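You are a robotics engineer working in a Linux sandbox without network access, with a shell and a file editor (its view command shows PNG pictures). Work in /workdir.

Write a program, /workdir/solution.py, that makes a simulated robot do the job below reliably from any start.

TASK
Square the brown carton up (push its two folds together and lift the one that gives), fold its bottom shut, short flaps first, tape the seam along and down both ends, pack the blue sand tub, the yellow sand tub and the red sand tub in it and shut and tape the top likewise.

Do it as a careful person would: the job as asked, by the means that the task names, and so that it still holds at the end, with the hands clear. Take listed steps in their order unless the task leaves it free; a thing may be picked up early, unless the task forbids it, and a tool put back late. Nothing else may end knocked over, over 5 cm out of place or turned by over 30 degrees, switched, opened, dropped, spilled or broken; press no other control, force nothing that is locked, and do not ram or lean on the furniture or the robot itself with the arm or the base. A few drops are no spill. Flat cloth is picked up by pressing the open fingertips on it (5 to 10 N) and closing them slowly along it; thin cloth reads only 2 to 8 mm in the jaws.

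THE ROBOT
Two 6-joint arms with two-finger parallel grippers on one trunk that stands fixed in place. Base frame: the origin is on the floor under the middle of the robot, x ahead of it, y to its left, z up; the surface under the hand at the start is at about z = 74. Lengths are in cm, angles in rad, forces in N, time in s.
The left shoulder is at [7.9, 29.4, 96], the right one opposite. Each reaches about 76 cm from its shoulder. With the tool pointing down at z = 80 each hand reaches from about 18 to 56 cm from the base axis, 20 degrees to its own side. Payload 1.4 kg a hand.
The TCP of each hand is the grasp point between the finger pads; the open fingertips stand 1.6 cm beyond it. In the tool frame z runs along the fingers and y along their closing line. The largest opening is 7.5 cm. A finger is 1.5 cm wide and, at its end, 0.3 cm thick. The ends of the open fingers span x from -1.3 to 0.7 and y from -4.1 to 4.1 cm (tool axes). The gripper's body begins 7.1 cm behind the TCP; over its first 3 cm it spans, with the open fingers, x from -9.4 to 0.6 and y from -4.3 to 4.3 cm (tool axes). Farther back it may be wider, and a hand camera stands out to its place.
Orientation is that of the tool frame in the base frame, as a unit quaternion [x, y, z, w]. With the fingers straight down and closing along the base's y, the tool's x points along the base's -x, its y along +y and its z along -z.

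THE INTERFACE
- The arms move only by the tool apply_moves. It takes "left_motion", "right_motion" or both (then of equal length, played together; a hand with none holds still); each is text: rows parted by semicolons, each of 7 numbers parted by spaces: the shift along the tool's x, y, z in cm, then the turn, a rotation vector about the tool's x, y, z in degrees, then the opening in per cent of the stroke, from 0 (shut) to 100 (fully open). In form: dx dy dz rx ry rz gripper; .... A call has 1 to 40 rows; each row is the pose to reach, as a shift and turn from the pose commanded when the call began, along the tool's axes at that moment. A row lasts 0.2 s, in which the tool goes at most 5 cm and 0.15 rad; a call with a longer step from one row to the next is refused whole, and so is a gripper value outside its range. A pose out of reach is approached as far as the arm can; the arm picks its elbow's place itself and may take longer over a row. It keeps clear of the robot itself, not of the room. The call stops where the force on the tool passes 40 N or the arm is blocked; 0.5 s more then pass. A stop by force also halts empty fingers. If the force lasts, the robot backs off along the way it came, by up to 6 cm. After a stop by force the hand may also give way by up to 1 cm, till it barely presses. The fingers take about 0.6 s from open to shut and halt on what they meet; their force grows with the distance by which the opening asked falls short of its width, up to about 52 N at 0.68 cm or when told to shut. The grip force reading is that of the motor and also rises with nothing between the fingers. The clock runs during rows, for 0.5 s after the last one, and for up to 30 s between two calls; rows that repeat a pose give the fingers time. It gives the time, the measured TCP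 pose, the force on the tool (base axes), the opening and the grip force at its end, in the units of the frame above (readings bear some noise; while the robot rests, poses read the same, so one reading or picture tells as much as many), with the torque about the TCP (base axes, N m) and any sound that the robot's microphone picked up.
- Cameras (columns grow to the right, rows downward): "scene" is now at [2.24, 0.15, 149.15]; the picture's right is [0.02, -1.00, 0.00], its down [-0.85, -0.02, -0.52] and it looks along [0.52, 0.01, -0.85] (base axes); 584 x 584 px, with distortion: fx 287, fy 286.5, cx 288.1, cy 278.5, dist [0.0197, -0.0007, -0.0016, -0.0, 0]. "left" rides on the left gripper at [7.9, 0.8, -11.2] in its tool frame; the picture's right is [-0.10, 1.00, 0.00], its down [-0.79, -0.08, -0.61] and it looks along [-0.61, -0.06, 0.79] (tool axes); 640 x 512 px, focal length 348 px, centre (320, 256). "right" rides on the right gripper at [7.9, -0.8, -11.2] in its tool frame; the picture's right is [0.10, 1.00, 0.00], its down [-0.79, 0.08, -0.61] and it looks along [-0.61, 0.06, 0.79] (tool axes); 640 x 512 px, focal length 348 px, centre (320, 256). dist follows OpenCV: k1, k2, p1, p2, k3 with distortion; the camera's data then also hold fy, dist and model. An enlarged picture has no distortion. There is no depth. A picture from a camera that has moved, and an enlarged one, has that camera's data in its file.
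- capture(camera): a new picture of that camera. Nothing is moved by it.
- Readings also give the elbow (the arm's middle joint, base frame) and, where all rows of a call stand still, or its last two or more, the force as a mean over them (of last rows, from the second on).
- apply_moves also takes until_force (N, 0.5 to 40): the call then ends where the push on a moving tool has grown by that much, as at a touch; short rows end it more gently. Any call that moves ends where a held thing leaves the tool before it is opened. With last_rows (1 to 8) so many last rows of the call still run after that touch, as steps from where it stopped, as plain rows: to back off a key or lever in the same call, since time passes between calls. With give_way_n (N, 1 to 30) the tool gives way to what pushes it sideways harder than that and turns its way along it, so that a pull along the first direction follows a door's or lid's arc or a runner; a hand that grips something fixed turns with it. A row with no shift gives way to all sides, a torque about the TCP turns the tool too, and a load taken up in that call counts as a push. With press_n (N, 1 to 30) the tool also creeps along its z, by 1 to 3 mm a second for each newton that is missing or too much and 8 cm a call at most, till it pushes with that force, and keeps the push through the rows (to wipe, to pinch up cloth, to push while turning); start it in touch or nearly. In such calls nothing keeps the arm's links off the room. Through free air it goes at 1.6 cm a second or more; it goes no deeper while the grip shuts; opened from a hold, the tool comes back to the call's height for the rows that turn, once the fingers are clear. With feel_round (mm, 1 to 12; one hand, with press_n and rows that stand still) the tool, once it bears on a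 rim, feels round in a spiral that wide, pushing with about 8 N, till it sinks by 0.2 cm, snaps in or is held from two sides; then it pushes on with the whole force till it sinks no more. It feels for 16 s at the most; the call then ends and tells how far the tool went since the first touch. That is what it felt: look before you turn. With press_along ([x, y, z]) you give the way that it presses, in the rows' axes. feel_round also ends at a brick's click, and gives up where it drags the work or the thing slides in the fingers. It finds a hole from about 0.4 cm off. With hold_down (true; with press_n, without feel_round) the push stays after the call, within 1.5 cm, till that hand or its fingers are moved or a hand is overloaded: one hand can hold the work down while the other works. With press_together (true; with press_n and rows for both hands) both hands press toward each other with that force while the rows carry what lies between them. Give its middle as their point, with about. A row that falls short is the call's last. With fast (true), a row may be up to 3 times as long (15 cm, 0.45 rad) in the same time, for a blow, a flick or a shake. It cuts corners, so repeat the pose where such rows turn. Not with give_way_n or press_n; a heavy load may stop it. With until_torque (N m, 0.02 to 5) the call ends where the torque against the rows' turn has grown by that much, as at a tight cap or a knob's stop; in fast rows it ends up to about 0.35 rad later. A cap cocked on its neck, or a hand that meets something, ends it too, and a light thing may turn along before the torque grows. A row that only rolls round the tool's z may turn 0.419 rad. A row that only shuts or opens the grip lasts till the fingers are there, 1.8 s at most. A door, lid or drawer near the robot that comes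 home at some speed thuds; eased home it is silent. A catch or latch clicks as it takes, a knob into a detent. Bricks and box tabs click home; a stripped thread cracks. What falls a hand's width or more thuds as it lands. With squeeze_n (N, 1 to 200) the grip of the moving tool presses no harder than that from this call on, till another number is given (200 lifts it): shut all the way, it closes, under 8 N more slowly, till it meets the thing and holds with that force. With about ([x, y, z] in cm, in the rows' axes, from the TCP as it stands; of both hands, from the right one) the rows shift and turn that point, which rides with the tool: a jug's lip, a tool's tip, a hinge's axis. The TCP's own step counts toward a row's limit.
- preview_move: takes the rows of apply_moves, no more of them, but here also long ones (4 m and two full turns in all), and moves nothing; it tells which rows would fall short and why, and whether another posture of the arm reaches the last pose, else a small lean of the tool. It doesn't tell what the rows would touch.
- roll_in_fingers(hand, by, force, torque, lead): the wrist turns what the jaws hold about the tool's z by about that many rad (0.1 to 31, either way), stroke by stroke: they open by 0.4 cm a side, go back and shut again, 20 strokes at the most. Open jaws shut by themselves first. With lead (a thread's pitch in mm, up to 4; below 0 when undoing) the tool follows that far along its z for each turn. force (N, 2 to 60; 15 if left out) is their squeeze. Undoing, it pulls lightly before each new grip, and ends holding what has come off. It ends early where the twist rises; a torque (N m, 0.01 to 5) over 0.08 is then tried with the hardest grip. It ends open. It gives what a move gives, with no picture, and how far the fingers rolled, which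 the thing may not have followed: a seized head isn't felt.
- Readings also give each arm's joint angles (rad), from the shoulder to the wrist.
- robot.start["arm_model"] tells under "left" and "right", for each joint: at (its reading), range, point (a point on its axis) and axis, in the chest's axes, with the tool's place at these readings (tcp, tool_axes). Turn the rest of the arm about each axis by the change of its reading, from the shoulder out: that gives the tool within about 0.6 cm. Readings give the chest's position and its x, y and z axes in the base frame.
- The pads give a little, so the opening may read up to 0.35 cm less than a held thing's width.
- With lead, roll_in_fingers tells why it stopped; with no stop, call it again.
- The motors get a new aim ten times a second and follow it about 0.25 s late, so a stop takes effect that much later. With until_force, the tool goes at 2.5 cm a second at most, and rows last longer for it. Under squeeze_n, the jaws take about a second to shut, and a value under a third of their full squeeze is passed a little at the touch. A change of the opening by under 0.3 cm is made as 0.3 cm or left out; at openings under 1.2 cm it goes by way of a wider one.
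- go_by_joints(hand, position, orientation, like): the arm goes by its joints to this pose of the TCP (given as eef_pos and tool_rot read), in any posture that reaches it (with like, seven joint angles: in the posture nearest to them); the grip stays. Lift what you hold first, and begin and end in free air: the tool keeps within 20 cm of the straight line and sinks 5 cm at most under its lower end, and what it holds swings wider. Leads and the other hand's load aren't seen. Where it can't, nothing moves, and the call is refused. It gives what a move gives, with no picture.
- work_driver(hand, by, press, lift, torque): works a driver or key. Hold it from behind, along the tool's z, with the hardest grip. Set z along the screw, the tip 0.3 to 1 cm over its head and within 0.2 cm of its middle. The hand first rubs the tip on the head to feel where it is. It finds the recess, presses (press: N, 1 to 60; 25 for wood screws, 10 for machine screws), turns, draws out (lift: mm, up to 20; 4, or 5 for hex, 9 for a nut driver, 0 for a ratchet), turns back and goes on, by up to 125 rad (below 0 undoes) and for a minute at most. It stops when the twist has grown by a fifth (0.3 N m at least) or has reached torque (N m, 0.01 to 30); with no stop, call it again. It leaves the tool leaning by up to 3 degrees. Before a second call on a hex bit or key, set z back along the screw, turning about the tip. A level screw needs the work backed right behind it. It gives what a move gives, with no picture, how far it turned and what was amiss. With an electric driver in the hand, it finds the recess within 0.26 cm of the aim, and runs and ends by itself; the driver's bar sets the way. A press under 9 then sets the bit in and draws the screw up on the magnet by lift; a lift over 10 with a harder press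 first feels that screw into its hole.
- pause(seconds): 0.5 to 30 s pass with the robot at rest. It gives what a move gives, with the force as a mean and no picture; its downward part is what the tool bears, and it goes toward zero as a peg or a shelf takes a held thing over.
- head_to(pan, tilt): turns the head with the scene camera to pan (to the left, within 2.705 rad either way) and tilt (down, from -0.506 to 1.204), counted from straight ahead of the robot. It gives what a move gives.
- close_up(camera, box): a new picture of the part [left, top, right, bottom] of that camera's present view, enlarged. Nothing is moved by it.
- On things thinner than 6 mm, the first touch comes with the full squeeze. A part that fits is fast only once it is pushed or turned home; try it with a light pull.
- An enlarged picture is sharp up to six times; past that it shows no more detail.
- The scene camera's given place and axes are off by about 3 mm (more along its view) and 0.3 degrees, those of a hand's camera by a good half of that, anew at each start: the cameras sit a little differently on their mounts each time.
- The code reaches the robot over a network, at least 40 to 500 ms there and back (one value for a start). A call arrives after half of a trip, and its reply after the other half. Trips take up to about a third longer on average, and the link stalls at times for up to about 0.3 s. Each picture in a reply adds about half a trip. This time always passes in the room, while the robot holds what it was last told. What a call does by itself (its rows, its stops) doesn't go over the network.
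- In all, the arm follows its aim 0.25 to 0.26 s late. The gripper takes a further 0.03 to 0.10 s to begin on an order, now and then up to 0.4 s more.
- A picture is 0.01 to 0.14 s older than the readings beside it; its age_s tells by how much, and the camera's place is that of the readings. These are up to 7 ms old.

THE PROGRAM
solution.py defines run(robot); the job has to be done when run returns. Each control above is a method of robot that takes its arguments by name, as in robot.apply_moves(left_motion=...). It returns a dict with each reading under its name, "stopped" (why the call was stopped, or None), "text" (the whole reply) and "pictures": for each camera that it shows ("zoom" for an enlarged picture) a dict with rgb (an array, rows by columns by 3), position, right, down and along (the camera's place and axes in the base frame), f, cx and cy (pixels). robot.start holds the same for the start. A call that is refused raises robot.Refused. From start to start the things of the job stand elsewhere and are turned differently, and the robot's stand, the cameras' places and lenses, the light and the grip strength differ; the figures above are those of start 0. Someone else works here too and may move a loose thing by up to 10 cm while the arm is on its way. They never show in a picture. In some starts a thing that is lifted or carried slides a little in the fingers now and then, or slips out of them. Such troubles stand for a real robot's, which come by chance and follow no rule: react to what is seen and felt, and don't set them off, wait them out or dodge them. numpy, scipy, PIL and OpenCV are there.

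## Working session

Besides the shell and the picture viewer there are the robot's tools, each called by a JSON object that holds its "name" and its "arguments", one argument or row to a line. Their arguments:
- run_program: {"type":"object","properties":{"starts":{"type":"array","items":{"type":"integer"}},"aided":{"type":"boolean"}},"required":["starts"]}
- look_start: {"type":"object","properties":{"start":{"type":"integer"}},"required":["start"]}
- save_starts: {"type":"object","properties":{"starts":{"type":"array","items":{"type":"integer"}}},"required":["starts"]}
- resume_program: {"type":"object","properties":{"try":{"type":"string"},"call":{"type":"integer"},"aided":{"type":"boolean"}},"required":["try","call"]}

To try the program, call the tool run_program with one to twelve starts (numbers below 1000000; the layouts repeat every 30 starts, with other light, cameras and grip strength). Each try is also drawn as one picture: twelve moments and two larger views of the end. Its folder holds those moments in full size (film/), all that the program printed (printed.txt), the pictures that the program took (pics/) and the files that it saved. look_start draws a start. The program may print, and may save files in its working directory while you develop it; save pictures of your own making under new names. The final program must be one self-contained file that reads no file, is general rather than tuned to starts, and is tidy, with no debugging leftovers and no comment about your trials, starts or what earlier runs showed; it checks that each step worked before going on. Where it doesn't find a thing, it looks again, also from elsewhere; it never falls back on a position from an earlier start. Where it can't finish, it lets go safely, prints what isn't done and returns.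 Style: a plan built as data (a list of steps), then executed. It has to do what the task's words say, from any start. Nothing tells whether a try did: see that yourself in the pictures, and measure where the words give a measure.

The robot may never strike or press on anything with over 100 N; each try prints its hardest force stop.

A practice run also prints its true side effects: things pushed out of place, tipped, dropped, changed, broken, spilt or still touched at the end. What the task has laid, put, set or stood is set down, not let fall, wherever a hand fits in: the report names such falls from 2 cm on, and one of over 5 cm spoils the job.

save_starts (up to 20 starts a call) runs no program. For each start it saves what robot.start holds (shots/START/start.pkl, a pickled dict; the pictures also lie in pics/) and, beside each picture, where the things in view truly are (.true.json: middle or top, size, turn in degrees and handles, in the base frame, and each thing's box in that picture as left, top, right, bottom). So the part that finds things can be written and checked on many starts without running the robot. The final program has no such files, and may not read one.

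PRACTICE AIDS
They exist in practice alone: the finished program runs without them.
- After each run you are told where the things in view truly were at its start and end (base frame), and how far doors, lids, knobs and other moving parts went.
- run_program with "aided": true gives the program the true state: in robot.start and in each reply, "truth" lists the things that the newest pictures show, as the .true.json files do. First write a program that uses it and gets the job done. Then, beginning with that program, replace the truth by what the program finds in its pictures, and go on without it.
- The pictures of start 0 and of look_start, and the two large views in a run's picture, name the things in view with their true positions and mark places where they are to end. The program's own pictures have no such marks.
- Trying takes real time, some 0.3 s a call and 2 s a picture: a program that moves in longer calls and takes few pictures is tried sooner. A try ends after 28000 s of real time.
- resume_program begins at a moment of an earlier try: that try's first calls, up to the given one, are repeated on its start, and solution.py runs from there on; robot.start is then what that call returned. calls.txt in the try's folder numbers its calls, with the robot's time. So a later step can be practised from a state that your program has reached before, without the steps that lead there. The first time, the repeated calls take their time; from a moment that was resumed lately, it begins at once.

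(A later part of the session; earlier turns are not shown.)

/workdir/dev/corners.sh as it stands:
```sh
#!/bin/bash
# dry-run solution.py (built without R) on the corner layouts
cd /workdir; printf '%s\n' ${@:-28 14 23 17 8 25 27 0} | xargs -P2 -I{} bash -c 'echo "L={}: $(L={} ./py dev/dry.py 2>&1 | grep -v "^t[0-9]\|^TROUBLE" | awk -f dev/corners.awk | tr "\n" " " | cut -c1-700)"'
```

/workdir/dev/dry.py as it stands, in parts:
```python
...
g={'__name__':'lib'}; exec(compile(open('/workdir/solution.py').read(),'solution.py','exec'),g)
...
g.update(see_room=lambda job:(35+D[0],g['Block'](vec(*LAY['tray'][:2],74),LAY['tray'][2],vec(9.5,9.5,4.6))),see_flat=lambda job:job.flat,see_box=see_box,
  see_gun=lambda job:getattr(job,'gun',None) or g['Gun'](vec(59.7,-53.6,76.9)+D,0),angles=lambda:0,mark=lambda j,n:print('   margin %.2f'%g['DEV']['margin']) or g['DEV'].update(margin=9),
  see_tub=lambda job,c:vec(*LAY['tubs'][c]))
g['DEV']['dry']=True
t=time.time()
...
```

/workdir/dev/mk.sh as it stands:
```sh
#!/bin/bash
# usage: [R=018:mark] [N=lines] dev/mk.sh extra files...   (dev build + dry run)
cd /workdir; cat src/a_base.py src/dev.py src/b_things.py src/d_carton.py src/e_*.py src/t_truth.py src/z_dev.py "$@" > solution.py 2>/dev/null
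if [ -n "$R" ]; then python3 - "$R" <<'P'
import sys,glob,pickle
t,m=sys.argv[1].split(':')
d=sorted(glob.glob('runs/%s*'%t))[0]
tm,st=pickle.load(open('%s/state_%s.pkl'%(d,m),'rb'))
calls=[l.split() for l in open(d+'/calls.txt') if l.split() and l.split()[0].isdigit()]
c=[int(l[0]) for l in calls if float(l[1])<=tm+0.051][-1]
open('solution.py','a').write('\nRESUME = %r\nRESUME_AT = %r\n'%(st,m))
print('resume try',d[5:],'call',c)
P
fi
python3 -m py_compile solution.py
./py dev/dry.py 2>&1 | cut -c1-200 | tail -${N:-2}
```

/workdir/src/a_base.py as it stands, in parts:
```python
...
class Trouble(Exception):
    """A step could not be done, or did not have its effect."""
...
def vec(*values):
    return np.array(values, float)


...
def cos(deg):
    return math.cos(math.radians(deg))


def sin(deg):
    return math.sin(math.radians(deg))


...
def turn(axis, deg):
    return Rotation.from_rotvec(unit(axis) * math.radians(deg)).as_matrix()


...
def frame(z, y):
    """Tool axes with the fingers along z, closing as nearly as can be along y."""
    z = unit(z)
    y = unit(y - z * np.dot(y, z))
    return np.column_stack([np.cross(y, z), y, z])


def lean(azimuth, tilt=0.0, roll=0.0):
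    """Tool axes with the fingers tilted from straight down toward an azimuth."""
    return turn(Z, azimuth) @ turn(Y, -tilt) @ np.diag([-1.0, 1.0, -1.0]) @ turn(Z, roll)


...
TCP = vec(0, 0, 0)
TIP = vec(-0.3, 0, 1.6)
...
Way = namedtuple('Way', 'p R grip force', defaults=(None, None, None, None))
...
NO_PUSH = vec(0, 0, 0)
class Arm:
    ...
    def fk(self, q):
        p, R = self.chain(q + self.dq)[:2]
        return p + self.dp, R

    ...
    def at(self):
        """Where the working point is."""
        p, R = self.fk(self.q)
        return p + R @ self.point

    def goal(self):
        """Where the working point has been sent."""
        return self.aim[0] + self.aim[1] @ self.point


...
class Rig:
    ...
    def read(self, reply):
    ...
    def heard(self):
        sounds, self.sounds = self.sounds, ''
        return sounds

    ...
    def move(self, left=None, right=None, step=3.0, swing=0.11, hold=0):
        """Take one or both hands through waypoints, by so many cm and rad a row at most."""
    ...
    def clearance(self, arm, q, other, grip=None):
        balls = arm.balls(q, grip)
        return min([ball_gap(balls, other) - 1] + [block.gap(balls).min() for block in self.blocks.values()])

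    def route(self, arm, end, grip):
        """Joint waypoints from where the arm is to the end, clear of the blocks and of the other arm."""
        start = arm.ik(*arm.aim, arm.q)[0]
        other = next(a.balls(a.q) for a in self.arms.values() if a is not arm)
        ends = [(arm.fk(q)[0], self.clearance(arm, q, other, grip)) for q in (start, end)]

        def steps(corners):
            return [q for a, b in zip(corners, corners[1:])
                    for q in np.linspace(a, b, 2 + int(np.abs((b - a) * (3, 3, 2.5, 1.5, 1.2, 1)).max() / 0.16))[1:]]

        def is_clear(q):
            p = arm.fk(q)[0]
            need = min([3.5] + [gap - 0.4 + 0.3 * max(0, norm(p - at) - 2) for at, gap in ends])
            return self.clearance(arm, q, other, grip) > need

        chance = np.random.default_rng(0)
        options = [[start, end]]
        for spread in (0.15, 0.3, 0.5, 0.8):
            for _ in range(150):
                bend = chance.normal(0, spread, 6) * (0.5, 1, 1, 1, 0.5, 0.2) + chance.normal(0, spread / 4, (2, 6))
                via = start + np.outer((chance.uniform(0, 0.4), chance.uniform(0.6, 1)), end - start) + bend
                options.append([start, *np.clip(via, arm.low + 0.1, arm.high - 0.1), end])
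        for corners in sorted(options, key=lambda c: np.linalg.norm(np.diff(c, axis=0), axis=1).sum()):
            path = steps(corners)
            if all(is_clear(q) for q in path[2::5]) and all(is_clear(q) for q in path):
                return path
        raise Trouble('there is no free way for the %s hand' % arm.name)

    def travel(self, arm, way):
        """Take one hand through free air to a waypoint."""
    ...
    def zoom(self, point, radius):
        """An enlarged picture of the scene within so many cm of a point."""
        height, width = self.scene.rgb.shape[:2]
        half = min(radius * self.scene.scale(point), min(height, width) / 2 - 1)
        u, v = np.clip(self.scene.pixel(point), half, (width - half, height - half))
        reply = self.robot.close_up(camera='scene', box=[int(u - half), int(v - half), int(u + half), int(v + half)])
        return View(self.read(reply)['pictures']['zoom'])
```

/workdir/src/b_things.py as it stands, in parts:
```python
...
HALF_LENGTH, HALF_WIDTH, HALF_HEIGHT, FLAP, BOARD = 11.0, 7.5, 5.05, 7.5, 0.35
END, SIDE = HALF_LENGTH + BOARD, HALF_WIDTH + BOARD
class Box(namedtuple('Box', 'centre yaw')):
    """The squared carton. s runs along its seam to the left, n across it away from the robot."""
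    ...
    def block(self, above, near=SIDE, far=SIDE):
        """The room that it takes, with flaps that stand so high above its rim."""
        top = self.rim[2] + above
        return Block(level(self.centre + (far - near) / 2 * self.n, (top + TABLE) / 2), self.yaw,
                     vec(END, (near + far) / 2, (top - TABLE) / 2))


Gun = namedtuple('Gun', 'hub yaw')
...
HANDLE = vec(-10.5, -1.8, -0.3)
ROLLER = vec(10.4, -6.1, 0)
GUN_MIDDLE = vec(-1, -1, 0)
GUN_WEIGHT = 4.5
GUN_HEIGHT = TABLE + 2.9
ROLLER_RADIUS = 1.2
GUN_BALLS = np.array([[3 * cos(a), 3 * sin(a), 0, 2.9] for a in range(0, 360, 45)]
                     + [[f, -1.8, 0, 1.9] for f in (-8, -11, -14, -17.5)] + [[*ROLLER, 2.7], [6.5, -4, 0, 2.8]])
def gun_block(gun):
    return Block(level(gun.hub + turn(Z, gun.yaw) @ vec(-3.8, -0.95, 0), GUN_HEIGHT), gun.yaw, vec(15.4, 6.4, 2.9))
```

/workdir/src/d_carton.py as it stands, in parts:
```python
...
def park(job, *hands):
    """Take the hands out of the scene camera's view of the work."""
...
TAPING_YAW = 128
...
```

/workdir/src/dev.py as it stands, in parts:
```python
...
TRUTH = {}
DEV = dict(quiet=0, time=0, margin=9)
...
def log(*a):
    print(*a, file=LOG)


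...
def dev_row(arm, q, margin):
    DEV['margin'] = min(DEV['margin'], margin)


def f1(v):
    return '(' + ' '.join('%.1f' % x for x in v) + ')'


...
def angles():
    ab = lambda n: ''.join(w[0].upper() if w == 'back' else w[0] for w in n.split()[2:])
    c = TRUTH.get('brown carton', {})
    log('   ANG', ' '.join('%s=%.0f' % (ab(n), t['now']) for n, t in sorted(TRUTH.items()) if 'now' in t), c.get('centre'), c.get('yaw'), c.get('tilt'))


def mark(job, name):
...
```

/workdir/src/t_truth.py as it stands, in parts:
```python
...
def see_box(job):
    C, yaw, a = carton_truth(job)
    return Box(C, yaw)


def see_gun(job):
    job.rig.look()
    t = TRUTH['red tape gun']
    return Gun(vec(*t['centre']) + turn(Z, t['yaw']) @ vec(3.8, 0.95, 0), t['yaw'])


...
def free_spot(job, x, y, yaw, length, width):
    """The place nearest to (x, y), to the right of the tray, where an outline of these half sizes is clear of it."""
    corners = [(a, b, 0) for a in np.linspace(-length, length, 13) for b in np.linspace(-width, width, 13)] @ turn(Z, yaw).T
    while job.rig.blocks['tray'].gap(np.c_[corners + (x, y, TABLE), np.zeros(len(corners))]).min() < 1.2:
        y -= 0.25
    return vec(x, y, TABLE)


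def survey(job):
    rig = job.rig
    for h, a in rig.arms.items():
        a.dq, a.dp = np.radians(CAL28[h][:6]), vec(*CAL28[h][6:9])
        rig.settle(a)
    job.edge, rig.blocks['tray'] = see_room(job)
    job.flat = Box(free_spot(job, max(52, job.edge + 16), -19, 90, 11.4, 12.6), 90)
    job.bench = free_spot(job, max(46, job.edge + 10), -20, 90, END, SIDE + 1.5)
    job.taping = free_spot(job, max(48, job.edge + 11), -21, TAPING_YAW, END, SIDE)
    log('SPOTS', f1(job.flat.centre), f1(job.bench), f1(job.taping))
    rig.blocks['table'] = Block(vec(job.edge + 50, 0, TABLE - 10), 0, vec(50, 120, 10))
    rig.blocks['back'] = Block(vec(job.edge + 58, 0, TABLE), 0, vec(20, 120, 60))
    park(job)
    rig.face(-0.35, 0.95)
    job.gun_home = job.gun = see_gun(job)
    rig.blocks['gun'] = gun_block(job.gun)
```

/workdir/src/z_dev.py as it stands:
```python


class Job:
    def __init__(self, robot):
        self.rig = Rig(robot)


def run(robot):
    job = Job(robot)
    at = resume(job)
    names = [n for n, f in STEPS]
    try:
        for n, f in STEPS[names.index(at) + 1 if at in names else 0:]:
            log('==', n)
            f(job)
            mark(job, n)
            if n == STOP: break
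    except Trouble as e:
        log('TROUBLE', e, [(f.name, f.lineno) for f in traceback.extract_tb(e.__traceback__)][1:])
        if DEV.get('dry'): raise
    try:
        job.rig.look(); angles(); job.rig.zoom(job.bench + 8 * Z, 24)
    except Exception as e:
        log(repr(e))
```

View /workdir/tmp/m.png

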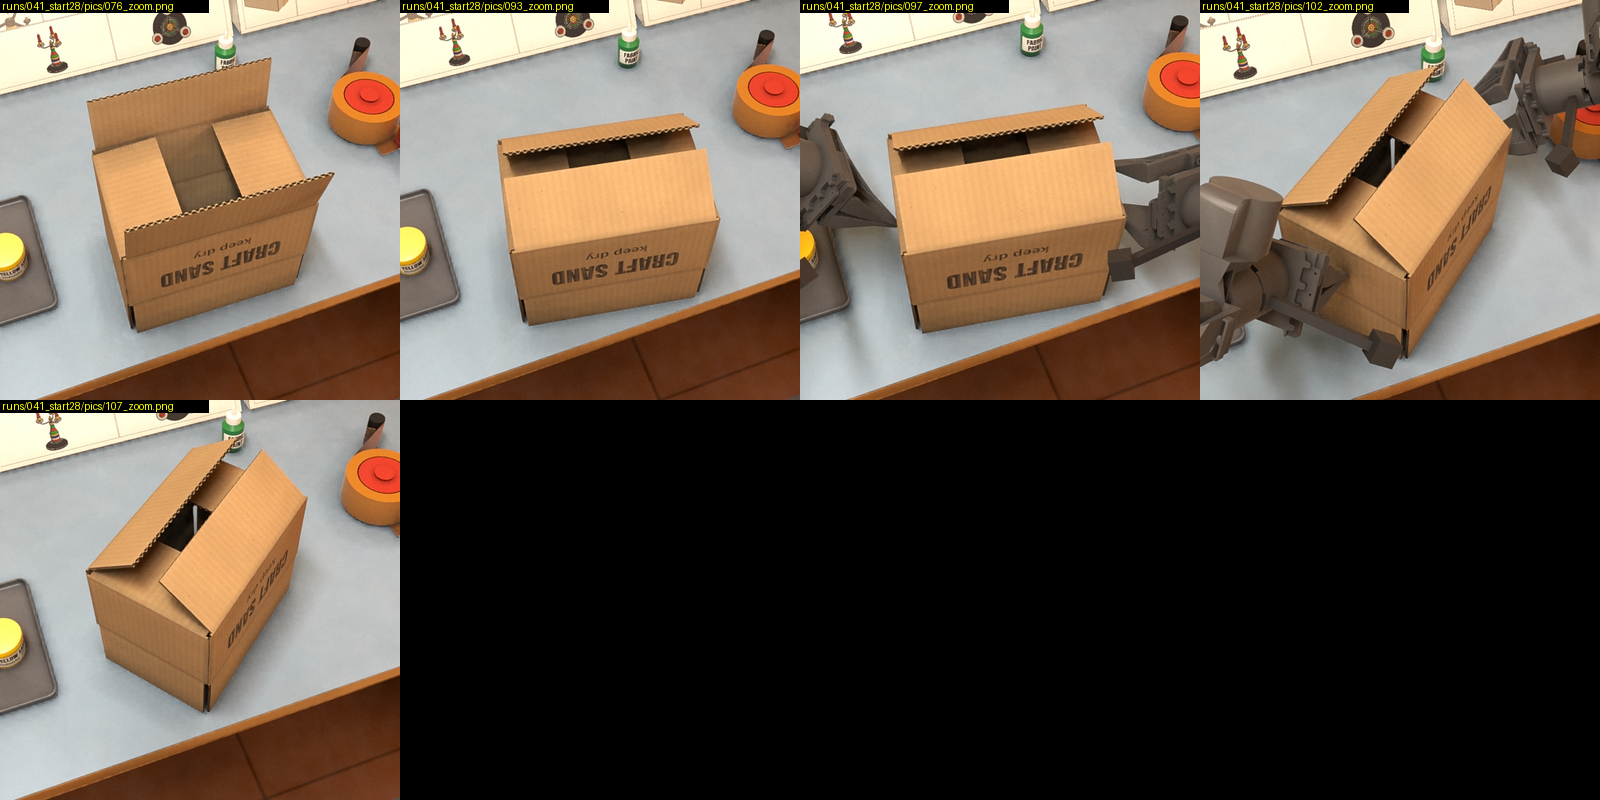

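```bash
cd /workdir; for r in 032 034 035; do echo == $r; cut -c1-150 runs/${r}_start28/log.txt | grep -v ANG | head -48; done
```

```text
== 032
CARTON [ 44.7 -22.9  86.6] [-0.02 -1.   -0.  ] [-0. -0. -1.] 88.5
t288 l goal [ 44.5 -17.1 100.5] err [ 0.1 -0.4  0.8] [-1. -1.  0.] F [-4.  4.  0.] w 5.57
t292 l goal [ 44.5 -17.1  93.1] err [-0.1 -0.3 -0. ] [-0.  1. -0.] ff [  0.   0. -13.] F [-3.  4. 11.] w 2.97
CARTON [ 45.3 -23.1  86.6] [-0.03 -1.   -0.  ] [-0. -0. -1.] 88.4
t293 r goal [ 44.8 -37.5  86.9] err [0.2 0.1 0.2] [ 0. -0.  0.] F [ 1. -2. -1.] w 2.18
MARK pre 293.4
t296 r goal [ 44.9 -35.7  86.9] err [ 0.5 -0.1  0.3] [ 0. -1.  1.] ff [0.1 3.5 0. ] F [-0. -5. -5.] w 2.18
   !! None ['heard: rip']
t299 r goal [ 44.9 -35.3  93.5] err [-0.1  2.  -0.1] [3. 0. 2.] ff [0.1 2.  0. ] F [ 3. -3. -1.] w 2.18
   !! None ['heard: rip']
t303 r goal [ 45.  -33.   93.1] err [-0.2  1.1  0.1] [ 2. -0.  1.] ff [ 0.  1. -6.] F [ 1. -1.  4.] w 2.18
   !! None ['heard: snap, rip']
MARK edge 302.6
t306 r goal [ 45.2 -26.5  93.1] err [0.1 0.4 0.1] [ 1. -0.  1.] ff [ 0.  1. -7.] F [-3. -4. -0.] w 2.18
   !! None ['heard: rip, rip']
t310 l goal [ 40.1   1.  100.1] err [-0.1 -0.3 -0.1] [0. 0. 0.] F [ 2. -2.  2.] w 2.97
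MARK mid 310.1
== 034
CARTON [ 45.3 -23.1  86.6] [-0.03 -1.   -0.  ] [-0. -0. -1.] 88.4
t296 aim -1.2 -5.0 F 0.0 0.0 th 0 -> s -1.77 z -4.68 n 0.5  
t297 aim -1.2 -5.0 F 1.0 0.0 th 0 -> s -1.70 z -4.62 n 0.5  
t298 aim -1.2 -5.0 F 2.0 0.0 th 0 -> s -1.61 z -4.63 n 0.4  
t298 aim -1.2 -5.0 F 3.0 0.0 th 0 -> s -1.52 z -4.64 n 0.4  
t299 aim -1.2 -5.0 F 3.5 0.0 th 0 -> s -1.50 z -4.64 n 0.4  rip 
t301 aim -1.2 -4.0 F 3.5 0.0 th 0 -> s -1.54 z -4.14 n 0.1  
t302 aim -1.2 -3.0 F 3.5 0.0 th 0 -> s -1.50 z -3.26 n 0.1  rip 
t303 aim -1.2 -2.0 F 3.5 0.0 th 0 -> s -1.47 z -2.43 n -0.0  
t304 aim -1.2 -1.0 F 3.5 0.0 th 0 -> s -1.47 z -1.40 n -0.0  
MARK wall 304.2
t305 aim -1.2 -0.7 F 3.5 0.0 th 0 -> s -1.46 z -0.92 n -0.1  
t306 aim -1.2 -0.4 F 3.5 0.0 th 0 -> s -1.48 z -0.47 n 0.0  
t307 aim -1.2 -0.1 F 3.5 0.0 th 0 -> s -1.47 z -0.14 n 0.0  
t308 aim -1.2 0.2 F 3.5 0.0 th 0 -> s -1.27 z 0.43 n 0.3  
t309 aim -1.2 0.5 F 3.5 0.0 th 0 -> s 1.03 z 1.48 n 0.6  rip 
MARK corner 309.1
t311 aim -0.6 1.8 F 3.5 2.0 th 0 -> s 3.84 z 1.40 n -1.3  
t312 aim 0.0 1.8 F 3.0 4.0 th 0 -> s 3.98 z 1.32 n -1.2  rip 
t313 aim 0.7 1.8 F 2.0 5.0 th 0 -> s 3.98 z 1.28 n -1.1  
t314 aim 1.5 1.8 F 1.0 6.0 th 0 -> s 3.92 z 1.25 n -1.1  
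t316 aim 2.5 1.8 F 1.0 6.0 th 0 -> s 4.09 z 1.27 n -0.8  
t317 aim 3.5 1.8 F 1.0 6.0 th 0 -> s 4.40 z 1.29 n -0.7  
t318 aim 5.0 1.8 F 1.0 6.0 th 0 -> s 5.71 z 1.30 n -0.6  rip 
t320 aim 6.5 1.8 F 1.0 6.0 th 0 -> s 7.18 z 1.31 n -0.5  
MARK top 319.6
== 035
CARTON [ 45.3 -23.1  86.6] [-0.03 -1.   -0.  ] [-0. -0. -1.] 88.4
t325 l goal [ 35.  22. 100.] err [-0.  -0.2 -0.3] [0. 0. 0.] F [0. 0. 3.] w 2.97
t326 aim 7.0 1.3 F 0.0 1.0 th 0 -> s 7.12 z 1.51 n 0.0  
t328 aim 7.0 2.5 F 0.0 0.0 th 0 -> s 7.27 z 2.96 n 0.4  
t329 aim 7.0 3.5 F 0.0 0.0 th 0 -> s 7.14 z 3.85 n 0.4  
t331 aim 10.0 3.5 F 0.0 0.0 th 0 -> s 10.18 z 3.78 n 0.3  
t333 aim 7.0 3.0 F 0.0 0.0 th 0 -> s 7.28 z 3.29 n 0.4  
t334 aim 7.0 1.3 F 0.0 0.0 th 0 -> s 7.27 z 1.55 n 0.3  
t336 aim 7.0 1.3 F 0.0 3.0 th 0 -> s 7.24 z 1.42 n -0.0  
t337 aim 7.0 1.3 F 0.0 6.0 th 0 -> s 7.18 z 1.30 n -0.1  rip 
t338 aim 10.0 1.3 F 1.0 6.0 th 0 -> s 10.92 z 1.31 n -0.3  rip 
t340 aim 10.0 1.3 F 0.0 0.0 th 0 -> s 10.40 z 1.63 n 0.1  
t341 aim 10.0 1.3 F 0.0 2.0 th 0 -> s 10.38 z 1.47 n 0.1  
t343 aim 13.0 1.3 F 1.0 2.0 th 0 -> s 14.02 z 1.50 n 0.1  
t345 aim 13.0 1.3 F 0.0 6.0 th 0 -> s 13.96 z 1.32 n -0.1  rip 
t347 aim 13.0 1.3 F 0.0 5.0 th 10 -> s 13.25 z 1.27 n -0.2  
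t348 aim 13.0 1.3 F 0.0 5.0 th 20 -> s 12.95 z 1.16 n -0.3  
t350 aim 13.0 1.3 F 0.0 5.0 th 30 -> s 12.85 z 0.98 n -0.3  
t352 aim 13.0 1.3 F 0.0 5.0 th 36 -> s 12.79 z 0.87 n -0.2  
t354 aim 13.0 2.5 F 0.0 0.0 th 30 -> s 13.26 z 2.58 n 0.1  
t355 aim 13.0 3.5 F 0.0 0.0 th 30 -> s 13.29 z 3.49 n 0.0  
t357 aim 13.0 4.5 F 0.0 0.0 th 30 -> s 13.27 z 4.66 n 0.1  
t358 aim 13.0 5.5 F 0.0 0.0 th 30 -> s 13.16 z 5.70 n 0.2  
t359 aim 13.0 6.5 F 0.0 0.0 th 30 -> s 13.30 z 6.75 n 0.0  
t361 aim 13.0 8.0 F 0.0 0.0 th 30 -> s 13.34 z 8.29 n 0.0  
t362 aim 13.0 10.0 F 0.0 0.0 th 30 -> s 13.22 z 10.39 n 0.1  snap 
t365 aim 3.0 10.0 F 0.0 0.0 th 20 -> s 3.26 z 10.15 n 0.1  
```

```bash
cd /workdir && cat > src/e_tape.py <<'P'


# ---------------------------------------------------------------- the tape gun

def handle_grasp(tilt, reverse):
    """Tool axes in the gun's own axes. Only the reversed grasp can bring the roller to both ends of the carton."""
    return frame(vec(sin(tilt), 0, -cos(tilt)), -Y if reverse else Y)


CARRYING, TAPING = handle_grasp(25, False), handle_grasp(15, True)


def at_handle(gun, grasp, above=0.0, back=0.0, grip=None):
    R = turn(Z, gun.yaw) @ grasp
    return Way(gun.hub + turn(Z, gun.yaw) @ HANDLE + above * Z - back * R[:, 2], R, grip)


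def take_gun(job, grasp):
    rig, arm = job.rig, job.rig.right
    gun = see_gun(job)
    rig.blocks['gun'] = gun_block(gun)
    arm.point = TCP
    rig.travel(arm, at_handle(gun, grasp, 0, 8, 70))
    rig.move(right=at_handle(gun, grasp), step=2)
    rig.move(right=Way(grip=0), hold=2)
    del rig.blocks['gun']
    arm.weight, arm.weight_at = GUN_WEIGHT, (GUN_MIDDLE - HANDLE) @ grasp
    arm.held = np.c_[(GUN_BALLS[:, :3] - HANDLE) @ grasp, GUN_BALLS[:, 3]]
    rig.move(right=at_handle(gun, grasp, 4), step=1)


def lay_gun(job, gun, grasp):
    rig, arm = job.rig, job.rig.right
    arm.point = TCP
    rig.travel(arm, at_handle(gun, grasp, 4))
    rig.move(right=at_handle(gun, grasp, 0.3), step=1)
    arm.weight, arm.held = 0.0, arm.held[:0]
    rig.move(right=at_handle(gun, grasp), step=1)
    rig.move(right=Way(grip=70), hold=2)
    rig.move(right=at_handle(gun, grasp, 0, 8))
    job.gun = gun
    rig.blocks['gun'] = gun_block(gun)


def ready_gun(job):
    """Turn the gun on the table, so that it can be taken the other way round."""
    take_gun(job, CARRYING)
    lay_gun(job, job.gun_rest, CARRYING)
    park(job, 'right')


def return_gun(job):
    take_gun(job, CARRYING)
    lay_gun(job, job.gun_home, CARRYING)
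    park(job, 'right')


def pick_up_gun(job):
    job.box = see_box(job)
    job.rig.blocks['carton'] = job.box.block(5.5)
    take_gun(job, TAPING)


def put_down_gun(job):
    lay_gun(job, job.gun_rest, TAPING)
    park(job)


# ---------------------------------------------------------------- taping

TAIL = 6.5
FAR_TILT = -57
WALL_PUSH, TOP_PUSH = 3.8, 6.0


class Seam:
    """Places for the roller: so far along the seam from its right end, and so high over the shut flaps."""

    def __init__(self, job):
        self.rig, self.arm = job.rig, job.rig.right
        self.s, self.n = job.box.s, job.box.n
        self.corner = job.box.rim + BOARD * Z - END * self.s
        self.arm.point = (ROLLER - HANDLE) @ TAPING

    def way(self, along, up, tilt=0, ahead=0.0, down=0.0):
        head, left = sin(tilt) * self.s - cos(tilt) * Z, -sin(tilt) * Z - cos(tilt) * self.s
        R = np.column_stack([head, left, np.cross(head, left)]) @ TAPING
        return Way(self.corner + along * self.s + up * Z, R, 0, ahead * self.s - down * Z)

    def roller(self):
        offset = self.arm.at() - self.corner
        return offset @ self.s, offset[2]

    def go(self, *places, step=1.5):
        DEV['quiet'] = 1  #DEV
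        self.rig.move(right=[self.way(*place) for place in places], step=step)
        DEV['quiet'] = 0; log('t%.0f' % DEV['time'], f1(places[-1]), '-> s %.2f z %.2f n %.2f' % (*self.roller(), (self.arm.at() - self.corner) @ self.n), self.rig.heard()[6:])  #DEV
        return self.roller()


def hold_flaps(job):
    """Press both long flaps shut with the left hand's two fingertips."""
    rig, box = job.rig, job.box
    spot = box.rim + 4.5 * box.s
    rig.left.point = TIP
    rig.travel(rig.left, Way(spot + 9 * Z, lean(box.yaw - 180, 47), 75))
    rig.move(left=[Way(spot + 4.3 * Z), Way(spot + 2.5 * Z, None, 55, -6 * Z), Way(spot + 0.6 * Z, None, 40, -13 * Z)], step=1)
    angles()  #DEV
    job.box = see_box(job)
    rig.blocks['carton'] = job.box.block(0.5)


def start_strip(job):
    """Stick the tape to the right end wall, and roll it up over the edge and onto the flaps."""
    seam = Seam(job)
    job.rig.travel(seam.arm, seam.way(-5, -TAIL + 1))
    job.rig.zoom(seam.corner, 20); gun_truth(job, seam)  #DEV
    wall = seam.go((-3, -TAIL), (-ROLLER_RADIUS - 0.6, -TAIL, 0, 2.5))[0]
    wall = seam.go((wall, -TAIL, 0, WALL_PUSH))[0]
    along, up = seam.go((wall, -2, 0, WALL_PUSH), step=1)
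    for height in np.arange(-1.5, 3, 0.4):
        along, up = seam.go((wall, height, 0, WALL_PUSH))
        if along > wall + 0.8:
            break
    along, up = seam.go((max(along, wall + 2), height + 0.8, 0, 0, TOP_PUSH))
    seam.go((wall + 8.5, up, 0, 0.5, TOP_PUSH), step=1)
    job.wall = wall
    job.rig.zoom(job.box.rim, 20); angles()  #DEV


def anchor(job):
    """Move the left hand out of the gun's way, and hold the carton down by its far side."""
    rig, box = job.rig, job.box
    arm = rig.left
    rig.move(left=[Way(force=NO_PUSH), Way(arm.goal() + 3 * Z + 2 * box.s, None, 0)])
    spot = box.rim + 5 * box.s + 6 * box.n
    rig.travel(arm, Way(spot + 3.5 * Z, lean(box.yaw - 218, 56, -35), 0))
    rig.move(left=Way(spot), step=1.5)
    rig.move(left=Way(arm.at(), force=-12 * Z))
    angles()  #DEV


def end_strip(job):
    """Roll the tape on over the left edge and down the left end wall, and tear it off."""
    seam = Seam(job)
    begin, up = seam.roller()
    edge = job.wall + ROLLER_RADIUS + 2 * END
    for t in (1 / 3, 2 / 3, 1):
        up = seam.go((begin + t * (edge - 3 - begin), up, t * FAR_TILT, 0.3, TOP_PUSH), step=1)[1]
    top = up
    job.rig.zoom(job.box.rim, 20); angles(); gun_truth(job, seam); mark(job, 'anchor_edge')  #DEV
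    for ahead in np.arange(edge - 2.5, edge + 4, 0.5):
        along, up = seam.go((ahead, top, FAR_TILT, 0, 4.5))
        if up < top - 0.8:
            break
    wall = seam.go((along, min(up, top - 2), FAR_TILT, -2.5, 0))[0]
    wall = seam.go((wall, min(up, top - 2), FAR_TILT, -WALL_PUSH, 0))[0]
    low = top - ROLLER_RADIUS - TAIL
    seam.go((wall, low, FAR_TILT, -WALL_PUSH), step=1)
    job.rig.zoom(job.box.rim, 20); angles(); gun_truth(job, seam)  #DEV
    for tilt in (-47, -40, -33):  #DEV
        seam.go((wall, low, tilt, -WALL_PUSH))  #DEV
    seam.go((wall, low, FAR_TILT), (wall + 3, low + 1, FAR_TILT))
    job.rig.move(right=Way(seam.arm.goal() - 9 * seam.n + 3 * Z))
    job.rig.move(left=[Way(force=NO_PUSH), Way(job.rig.left.goal() + 4 * Z)])
    park(job, 'left')
P
cat >> src/t_truth.py <<'P'


def gun_truth(job, seam):
    t = TRUTH.get('red tape gun')
    if t and not DEV.get('dry'):
        p, R = seam.arm.fk(seam.arm.q)
        c = p + R @ ((vec(-3.8, -0.95, 0) - HANDLE) @ TAPING)
        e = vec(*t['centre']) - c
        log('   GUN true-model s %.1f n %.1f z %.1f' % (e @ seam.s, e @ seam.n, e[2]), t.get('yaw'), t.get('tilt'))
P
python3 - <<'P'
p='/workdir/src/t_truth.py'; s=open(p).read()
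s=s.replace("    rig.blocks['gun'] = gun_block(job.gun)\n","    rig.blocks['gun'] = gun_block(job.gun)\n    spots(job)\n\n\ndef spots(job):\n    home = job.gun_home.hub\n    job.gun_rest = Gun(vec(min(home[0], 57), max(home[1] + 4, job.taping[1] - 27), GUN_HEIGHT), 52)\n",1)
open(p,'w').write(s)
P
cat > tmp/e.py <<'P'
STEPS = [('survey', survey), ('square', square), ('stand', stand), ('spread', spread), ('short', fold_short_flaps), ('long', fold_long_flaps), ('turn', turn_for_taping),
         ('spots', spots), ('ready', ready_gun), ('gun', pick_up_gun), ('hold', hold_flaps), ('start', start_strip), ('anchor', anchor), ('end', end_strip), ('down', put_down_gun)]
STOP = None
P
R=041:turn N=200 dev/mk.sh tmp/e.py | grep -v '^t[0-9]'
```

```text
resume try 041_start28 call 78
== spots
   margin 9.00
== ready
   margin 0.01
== gun
   margin 0.02
== hold
   margin 0.51
== start
   margin 0.33
== anchor
   margin 0.73
== end
   margin 0.76
   arms gap 2.7
   arms gap 2.3
   arms gap 2.3
   arms gap 2.2
   arms gap 1.0
   arms gap 2.6
   margin 0.38
== down
TROUBLE there is no free way for the right hand [('put_down_gun', 814), ('lay_gun', 784), ('travel', 376), ('route', 367)]
DRY FAIL Trouble('there is no free way for the right hand') [('run', 1035), ('put_down_gun', 814), ('lay_gun', 784), ('travel', 376), ('route', 367)]
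```

```bash
cd /workdir && python3 - <<'P'
p='src/dev.py'; s=open(p).read()
s=s.replace("    DEV['margin'] = min(DEV['margin'], margin)\n","    if margin < DEV['margin']:\n        DEV['margin'] = margin; DEV['margin_q'] = (arm.name[0], np.round(q, 2).tolist(), f1(arm.fk(q)[0]))\n")
open(p,'w').write(s)
p='dev/dry.py'; s=open(p).read()
s=s.replace("print('   margin %.2f'%g['DEV']['margin'])","print('   margin %.2f'%g['DEV']['margin'],g['DEV']['margin_q'] if g['DEV']['margin']<.12 else '')")
open(p,'w').write(s)
p='src/a_base.py'; s=open(p).read()
s=s.replace("        raise Trouble('there is no free way","        log('NO WAY', np.round(start, 2), np.round(end, 2), [(f1(p), round(g, 1)) for p, g in ends], [round(self.clearance(arm, q, other, grip), 1) for q in steps(options[0])])  #DEV\n        raise Trouble('there is no free way")
open(p,'w').write(s)
P
sed -i 's/cut -c1-200/cut -c1-400/' dev/mk.sh
R=041:turn N=200 dev/mk.sh tmp/e.py | grep -v 'arms gap' | grep -A100 '== ready' | grep -v -- '->'
```

```text
== ready
t4 r (46.0 -55.7 83.9) e(0.0 0.0 -0.0) w5.2 
t5 r (49.4 -55.4 76.6) e(0.0 0.0 -0.0) w5.2 
t6 r (49.4 -55.4 76.6) e(0.0 0.0 -0.0) w0.0 
t7 r (49.4 -55.4 80.6) e(0.0 0.0 -0.0) w0.0 
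t11 r (52.0 -57.4 80.6) e(0.0 0.0 -0.0) w0.0 
t12 r (52.0 -57.4 76.9) e(0.0 0.0 -0.0) w0.0 
t13 r (52.0 -57.4 76.6) e(0.0 0.0 0.0) w0.0 
t14 r (52.0 -57.4 76.6) e(0.0 0.0 -0.0) w5.2 
t15 r (49.9 -60.0 83.9) e(0.0 0.0 -0.0) w5.2 
t21 r (20.0 -50.0 97.0) e(0.0 0.0 -0.0) w5.2 
   margin 0.01 ('r', [-0.68, 1.33, 0.24, 1.53, 1.11, -1.52], '(49.9 -60.0 83.9)')
== gun
t28 r (50.7 -59.0 84.3) e(0.0 0.0 -0.0) w5.2 
t29 r (52.0 -57.4 76.6) e(0.0 0.0 -0.0) w5.2 
t30 r (52.0 -57.4 76.6) e(0.0 0.0 -0.0) w0.0 
t31 r (52.0 -57.4 80.6) e(0.0 0.0 -0.0) w0.0 
   margin 0.02 ('r', [-0.76, 1.36, 0.24, 1.52, 1.29, 1.54], '(50.7 -59.0 84.3)')
== hold
t38 l (45.2 -17.5 100.7) e(0.0 0.0 -0.0) w5.6 
t42 l (45.2 -17.5 92.3) e(0.0 0.0 0.0) F(0.0 0.0 -13.0) w3.0 
   margin 0.51 
== start
t49 r (58.1 -33.9 86.5) e(0.0 0.0 -0.0) w0.0 
   margin 0.33 
== anchor
t67 l (44.0 -15.9 95.3) e(0.0 0.0 -0.0) w0.0 
t69 l (49.6 -13.4 95.2) e(0.0 0.0 0.0) w0.0 
t70 l (49.6 -13.4 91.7) e(0.0 0.0 0.0) w0.0 
t72 l (49.7 -13.4 91.7) e(0.0 0.0 0.0) F(0.0 0.0 -12.0) w0.0 
   margin 0.73 
== end
   margin 0.76 
t96 r (30.3 -12.9 92.0) e(0.0 0.0 0.0) w0.0 
t98 l (49.7 -13.4 95.7) e(0.0 0.0 -0.0) w0.0 
t104 l (22.0 42.0 97.0) e(0.0 0.0 -0.0) w0.0 
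   margin 0.38 
== down
NO WAY [ 1.64 -0.27  2.36 -0.18  2.73 -0.6 ] [-0.72  1.27  0.57  1.26  1.29  1.58] [('(21.2 -0.8 107.0)', np.float64(3.3)), ('(52.0 -57.4 80.6)', np.float64(2.1))] [np.float64(3.3), np.float64(3.4), np.float64(3.4), np.float64(3.4), np.float64(3.4), np.float64(3.3), np.float64(3.2), np.float64(3.1), np.float64(2.5), np.float64(1.4), np.float64(0.2), np.float64(-1.0), np.float64(-2.0), np.float64(-
TROUBLE there is no free way for the right hand [('put_down_gun', 816), ('lay_gun', 786), ('travel', 377), ('route', 368)]
DRY FAIL Trouble('there is no free way for the right hand') [('run', 1037), ('put_down_gun', 816), ('lay_gun', 786), ('travel', 377), ('route', 368)]
```

```bash
cd /workdir && python3 - <<'P'
p='src/e_tape.py'; s=open(p).read()
old=s[s.index("    seam.go((wall, low, FAR_TILT), (wall + 3"):]
new='''    seam.go((wall, low, FAR_TILT), (wall + 2.5, low + 1, FAR_TILT), (wall + 2.5, top + 2, FAR_TILT))
    seam.go((END, top + 3, FAR_TILT / 2), (-6, top + 3), step=3)
    job.rig.move(left=[Way(force=NO_PUSH), Way(job.rig.left.goal() + 4 * Z)])
    park(job, 'left')
'''
s=s.replace(old,new)
s=s.replace("at_handle(gun, grasp, 0, 8, 70)","at_handle(gun, grasp, 0, 7, 70)").replace("at_handle(gun, grasp, 0, 8)","at_handle(gun, grasp, 0, 7)")
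open(p,'w').write(s)
p='src/t_truth.py'; s=open(p).read()
a=s.index("    job.flat = Box("); b=s.index("    rig.blocks['table']")
s=s[:a]+s[b:]
s=s.replace("    job.gun_rest = Gun(vec(min(home[0], 57), max(home[1] + 4, job.taping[1] - 27), GUN_HEIGHT), 52)\n","""    y = max(-20.5, home[1] + 27.5)
    job.flat = Box(free_spot(job, max(52, job.edge + 16), max(-19, home[1] + 35), 90, 11.4, 12.6), 90)
    job.bench = free_spot(job, max(46, job.edge + 10), y, 90, END, SIDE + 1.5)
    job.taping = free_spot(job, max(48, job.edge + 11), y, TAPING_YAW, END, SIDE)
    job.gun_rest = Gun(vec(max(53, job.edge + 14), job.taping[1] - 24, GUN_HEIGHT), 52)
    log('SPOTS', f1(job.flat.centre), f1(job.bench), f1(job.taping))
""")
open(p,'w').write(s)
P
dev/mk.sh tmp/e.py; dev/corners.sh
```

```text
   margin 0.38 
DRY OK arms gap 0.4 time 425 cpu 4.2
L=14: SPOTS (52.0 -23.2 74.0) (46.0 -23.2 74.0) (48.0 -25.5 74.0) survey 0.26, square 0.38, stand 0.10, spread 0.38/1.2, short 0.21/1.7, long 0.38/1.0, turn 0.17, SPOTS (52.0 -23.2 74.0) (46.0 -23.2 74.0) (48.0 -25.5 74.0) spots 9.00, ready 0.27, gun 0.28, UNREACHABLE travel left [ 45.2 -22.  100.7] [0.96 1.16 0.03 1.01 1.62 0.03] -0.042 DRY FAIL Trouble('the left hand cannot reach its place') [('run', 1038), ('hold_flaps', 857), ('travel', 375)] 
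L=28: SPOTS (52.0 -18.6 74.0) (46.0 -20.5 74.0) (48.0 -20.5 74.0) survey 0.26, square 0.38, stand 0.10, spread 0.38/1.2, short 0.29/1.7, long 0.38/1.0, turn 0.38, SPOTS (52.0 -18.6 74.0) (46.0 -20.5 74.0) (48.0 -20.5 74.0) spots 9.00, ready 0.38, gun 0.39, hold 0.51, start 0.53, anchor 0.77, end 0.77, end 0.38/0.4, down 0.38, DRY OK arms gap 0.4 time 425 cpu 4.0 
L=17: SPOTS (56.0 -21.0 74.0) (50.0 -21.0 74.0) (51.0 -23.2 74.0) survey 0.26, square 0.38, stand 0.21, spread 0.38/1.2, short 0.24/1.7, long 0.38/1.0, turn 0.26, SPOTS (56.0 -21.0 74.0) (50.0 -21.0 74.0) (51.0 -23.2 74.0) spots 9.00, ready 0.34, gun 0.35, UNREACHABLE travel left [ 48.2 -19.7 100.7] [ 0.89  1.16  0.03  1.01  1.57 -0.02] -0.039 DRY FAIL Trouble('the left hand cannot reach its place') [('run', 1038), ('hold_flaps', 857), ('travel', 375)] 
L=23: SPOTS (52.0 -23.0 74.0) (46.0 -22.5 74.0) (48.0 -24.5 74.0) survey 0.26, square 0.38, stand 0.10, spread 0.38/1.2, short 0.23/1.7, long 0.38/1.0, turn 0.26, SPOTS (52.0 -23.0 74.0) (46.0 -22.5 74.0) (48.0 -24.5 74.0) spots 9.00, ready 0.32, gun 0.33, hold 0.24, start 0.48, anchor 0.33, end 0.67, UNREACHABLE right [ 58.7 -38.2  98.7] [-0.45  0.93  0.03  1.1   0.5  -0.43] -0.054 DRY FAIL Trouble('the right hand cannot reach its place') [('run', 1038), ('end_strip', 915), ('go', 847), ('move', 294), ('commands', 310)] 
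L=8: SPOTS (56.0 -13.6 74.0) (50.0 -20.5 74.0) (51.0 -20.5 74.0) survey 0.26, square 0.38, stand 0.25, spread 0.38/1.2, short 0.26/1.7, long 0.38/1.0, turn 0.38, SPOTS (56.0 -13.6 74.0) (50.0 -20.5 74.0) (51.0 -20.5 74.0) spots 9.00, ready 0.38, gun 0.39, hold 0.51, start 0.50, UNREACHABLE travel left [ 52.6 -12.9  95.2] [ 0.56  1.19  0.27  0.9   0.8  -0.12] -0.241 DRY FAIL Trouble('the left hand cannot reach its place') [('run', 1038), ('anchor', 888), ('travel', 375)] 
L=25: SPOTS (52.0 -8.6 74.0) (46.0 -16.1 74.0) (48.0 -16.1 74.0) survey 0.26, square 0.38, stand 0.04, spread 0.38/1.2, short 0.38/1.7, long 0.38/1.0, turn 0.36, SPOTS (52.0 -8.6 74.0) (46.0 -16.1 74.0) (48.0 -16.1 74.0) spots 9.00, ready 0.38, gun 0.40, hold 0.51, start 0.49, anchor 0.74, end 0.80, end 0.49/-1.9, down 0.26, DRY OK arms gap -1.9 time 423 cpu 4.7 
L=27: SPOTS (52.0 -8.6 74.0) (46.0 -16.1 74.0) (48.0 -16.1 74.0) survey 0.26, square 0.38, stand 0.04, spread 0.38/1.2, short 0.38/1.7, long 0.38/1.0, turn 0.36, SPOTS (52.0 -8.6 74.0) (46.0 -16.1 74.0) (48.0 -16.1 74.0) spots 9.00, ready 0.38, gun 0.40, hold 0.51, start 0.45, anchor 0.74, end 0.80, end 0.49/-1.9, down 0.38, DRY OK arms gap -1.9 time 421 cpu 4.4 
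L=0: SPOTS (52.0 -13.6 74.0) (46.0 -20.5 74.0) (48.0 -20.5 74.0) survey 0.26, square 0.38, stand 0.15, spread 0.38/1.2, short 0.29/1.7, long 0.38/1.0, turn 0.38, SPOTS (52.0 -13.6 74.0) (46.0 -20.5 74.0) (48.0 -20.5 74.0) spots 9.00, ready 0.38, gun 0.39, hold 0.51, start 0.52, anchor 0.77, end 0.77, end 0.38/0.4, down 0.38, DRY OK arms gap 0.4 time 428 cpu 4.6 
```

```bash
cd /workdir && R=041:turn N=200 dev/mk.sh tmp/e.py | grep -A100 '== end' | cut -c1-100
```

```text
== end
t69 (10.8 3.7 -19.0 0.3 6.0) -> s 10.84 z 3.70 n 0.01 
t70 (15.0 3.7 -38.0 0.3 6.0) -> s 14.97 z 3.70 n 0.01 
t72 (19.1 3.7 -57.0 0.3 6.0) -> s 19.10 z 3.70 n 0.01 
   margin 0.76 
t73 (19.6 3.7 -57.0 0.0 4.5) -> s 19.61 z 3.70 n 0.01 
t73 (20.1 3.7 -57.0 0.0 4.5) -> s 20.10 z 3.70 n 0.01 
t74 (20.6 3.7 -57.0 0.0 4.5) -> s 20.60 z 3.70 n 0.01 
t75 (21.1 3.7 -57.0 0.0 4.5) -> s 21.10 z 3.70 n 0.01 
t75 (21.6 3.7 -57.0 0.0 4.5) -> s 21.60 z 3.70 n 0.01 
t76 (22.1 3.7 -57.0 0.0 4.5) -> s 22.10 z 3.70 n 0.01 
t77 (22.6 3.7 -57.0 0.0 4.5) -> s 22.60 z 3.70 n 0.01 
t78 (23.1 3.7 -57.0 0.0 4.5) -> s 23.10 z 3.70 n 0.01 
t78 (23.6 3.7 -57.0 0.0 4.5) -> s 23.60 z 3.70 n 0.01 
t79 (24.1 3.7 -57.0 0.0 4.5) -> s 24.11 z 3.70 n 0.01 
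t80 (24.6 3.7 -57.0 0.0 4.5) -> s 24.61 z 3.70 n 0.01 
t80 (25.1 3.7 -57.0 0.0 4.5) -> s 25.11 z 3.70 n 0.01 
   arms gap 2.7
t81 (25.6 3.7 -57.0 0.0 4.5) -> s 25.61 z 3.70 n 0.01 
   arms gap 2.3
t82 (25.6 1.7 -57.0 -2.5 0.0) -> s 25.61 z 1.70 n 0.01 
   arms gap 2.3
t83 (25.6 1.7 -57.0 -3.8 0.0) -> s 25.61 z 1.70 n 0.01 
   arms gap 2.2
t85 (25.6 -4.0 -57.0 -3.8) -> s 25.61 z -4.00 n 0.01 
t86 (25.6 -4.0 -47.0 -3.8) -> s 25.61 z -4.00 n 0.01 
t87 (25.6 -4.0 -40.0 -3.8) -> s 25.61 z -4.00 n 0.01 
t87 (25.6 -4.0 -33.0 -3.8) -> s 25.61 z -4.00 n 0.01 
   arms gap 0.6
t91 (28.1 5.7 -57.0) -> s 28.11 z 5.70 n 0.01 
t94 (-6.0 6.7) -> s -6.00 z 6.70 n 0.01 
t96 l (49.7 -13.4 95.7) e(0.0 0.0 -0.0) w0.0 
t102 l (22.0 42.0 97.0) e(0.0 0.0 -0.0) w0.0 
   margin 0.29 
== down
t109 r (48.0 -53.9 80.6) e(0.0 0.0 -0.0) w0.0 
t111 r (48.0 -53.9 76.9) e(0.0 0.0 -0.0) w0.0 
t111 r (48.0 -53.9 76.6) e(0.0 0.0 -0.0) w0.0 
t112 r (48.0 -53.9 76.6) e(0.0 0.0 -0.0) w5.2 
t114 r (46.8 -55.3 83.4) e(0.0 0.0 -0.0) w5.2 
t118 r (20.0 -50.0 97.0) e(0.0 0.0 -0.0) w5.2 
   margin 0.30 
DRY OK arms gap 0.6 time 118 cpu 1.2
```

```bash
cd /workdir && python3 - <<'P'
p='dev/dry.py'; s=open(p).read()
s=s.replace("g['DEV']['dry']=True","""if 'Seam' in g:
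    real=g['Seam'].roller
    def roller(m):
        a,u=real(m); F=m.arm.force; fs=F@m.s; E=2*g['END']
        if fs>2: return (-1.2,u) if u<.4 else (1.0,1.2)
        if F[2]<-2: return (a,1.2) if a<E+.4 else (E+1.2,-1.5)
        if fs<-2: return E+1.2,u
        return a,u
    g['Seam'].roller=roller
g['DEV']['dry']=True""")
open(p,'w').write(s)
P
R=041:turn N=200 dev/mk.sh tmp/e.py | grep -v '^t[0-9]' | tr '\n' ' '
```

```text
resume try 041_start28 call 78 == spots SPOTS (52.0 -17.7 74.0) (46.0 -20.5 74.0) (48.0 -20.5 74.0)    margin 9.00  == ready    margin 0.38  == gun    margin 0.39  == hold    margin 0.51  == start    margin 0.54  == anchor    margin 0.73  == end    arms gap 2.8    margin 0.70     arms gap 1.6    margin 0.49  == down    margin 0.38  DRY OK arms gap 1.6 time 109 cpu 1.2 
```

{"name": "resume_program", "arguments": {
  "try": "041_start28",
  "call": 78,
  "aided": true
}}

```text
start 28: the program ran to its end; ended at 482 s after 76 calls; force stops 0; side effects: none; picture: runs/042_start28/film.png
truly, at the start (base frame, cm): brown carton middle [51.5, -16.0, 74.2], turned -90.0 degrees; blue sand tub middle [49.5, 13.7, 76.5], turned -109.0 degrees; brown carton inside top [47.0, -16.0, 81.8], turned -90.0 degrees; yellow sand tub middle [52.3, 4.3, 76.5], turned -71.0 degrees; red sand tub middle [58.5, 12.0, 76.5], turned -102.0 degrees; brown carton left bottom flap middle [43.0, -12.5, 74.8], turned to 0.0 degrees (shut 90.0, open 0.0); brown carton front bottom flap middle [42.6, -16.0, 74.2], turned to 0.0 degrees (shut 90.0, open 0.0); brown carton back bottom flap middle [42.6, -31.0, 75.1], turned to 0.0 degrees (shut 90.0, open 0.0); brown carton left wall middle [51.5, -12.5, 74.8], turned to 2.0 degrees (shut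 90.0, open 0.0); brown carton back wall middle [51.5, -31.0, 75.1], turned to 178.0 degrees (shut 90.0, open 0.0); brown carton left top flap middle [60.0, -12.5, 74.8], turned to 0.0 degrees (shut 90.0, open 0.0); brown carton front top flap middle [60.4, -16.0, 74.2], turned to 0.0 degrees (shut 90.0, open 0.0); folded yellow t-shirt middle [51.8, 35.8, 77.1], turned -89.0 degrees; folded yellow t-shirt middle [52.9, 35.1, 75.0], turned -91.0 degrees; brown carton back top flap middle [60.4, -31.0, 75.1], turned to 0.0 degrees (shut 90.0, open 0.0); order tray middle [53.5, 9.0, 74.6], turned -90.0 degrees
truly, at the end (base frame, cm): brown carton middle [42.7, -25.1, 86.6], turned -51.0 degrees; blue sand tub middle [49.5, 13.7, 76.5], turned -109.0 degrees; brown carton inside top [48.6, -20.3, 91.1], turned -51.0 degrees; yellow sand tub middle [52.3, 4.3, 76.5], turned -71.0 degrees; red sand tub middle [58.5, 12.0, 76.5], turned -102.0 degrees; brown carton front bottom flap middle [45.6, -22.7, 91.7], turned to 90.3 degrees (shut 90.0, open 0.0); folded yellow t-shirt middle [51.8, 35.8, 77.1], turned -89.0 degrees; brown carton front top flap middle [42.7, -25.1, 77.8], turned to 0.5 degrees (shut 90.0, open 0.0); red tape gun middle [51.5, -47.4, 76.9], turned 52.0 degrees; folded yellow t-shirt middle [52.9, 35.1, 75.0], turned -91.0 degrees; brown carton right bottom flap middle [53.4, -26.1, 91.3], turned to 90.8 degrees (shut 90.0, open 0.0); brown carton right wall middle [55.7, -29.1, 86.6], turned to 88.9 degrees (shut 90.0, open 0.0); brown carton left bottom flap middle [44.1, -14.7, 91.3], turned to 90.0 degrees (shut 90.0, open 0.0); brown carton left wall middle [41.7, -11.7, 86.6], turned to 88.9 degrees (shut 90.0, open 0.0); brown carton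 back bottom flap middle [51.8, -18.1, 91.7], turned to 90.3 degrees (shut 90.0, open 0.0)
truly, parts that move: brown carton left bottom flap turns from 90 (shut) to 0 (open) degrees: 0 at the start, 0 to 90.5 on the way, 90 at the end; brown carton front bottom flap turns from 90 (shut) to 0 (open) degrees: 0 at the start, -12.5 to 90.4 on the way, 90.3 at the end; brown carton back bottom flap turns from 90 (shut) to 0 (open) degrees: 0 at the start, -1.7 to 90.4 on the way, 90.3 at the end; brown carton left wall turns from 90 (shut) to 0 (open) degrees: 2 at the start, 2 to 88.9 on the way, 88.9 at the end; brown carton back wall turns from 90 (shut) to 0 (open) degrees: 178 at the start, 91.1 to 178 on the way, 91.1 at the end; brown carton left top flap turns from 90 (shut) to 0 (open) degrees: 0 at the start, 0 to 0 on the way, -0 at the end; brown carton front top flap turns from 90 (shut) to 0 (open) degrees: 0 at the start, -3.3 to 1.3 on the way, 0.5 at the end; brown carton back top flap turns from 90 (shut) to 0 (open) degrees: 0 at the start, 0 to 6.4 on the way, 1.4 at the end
```

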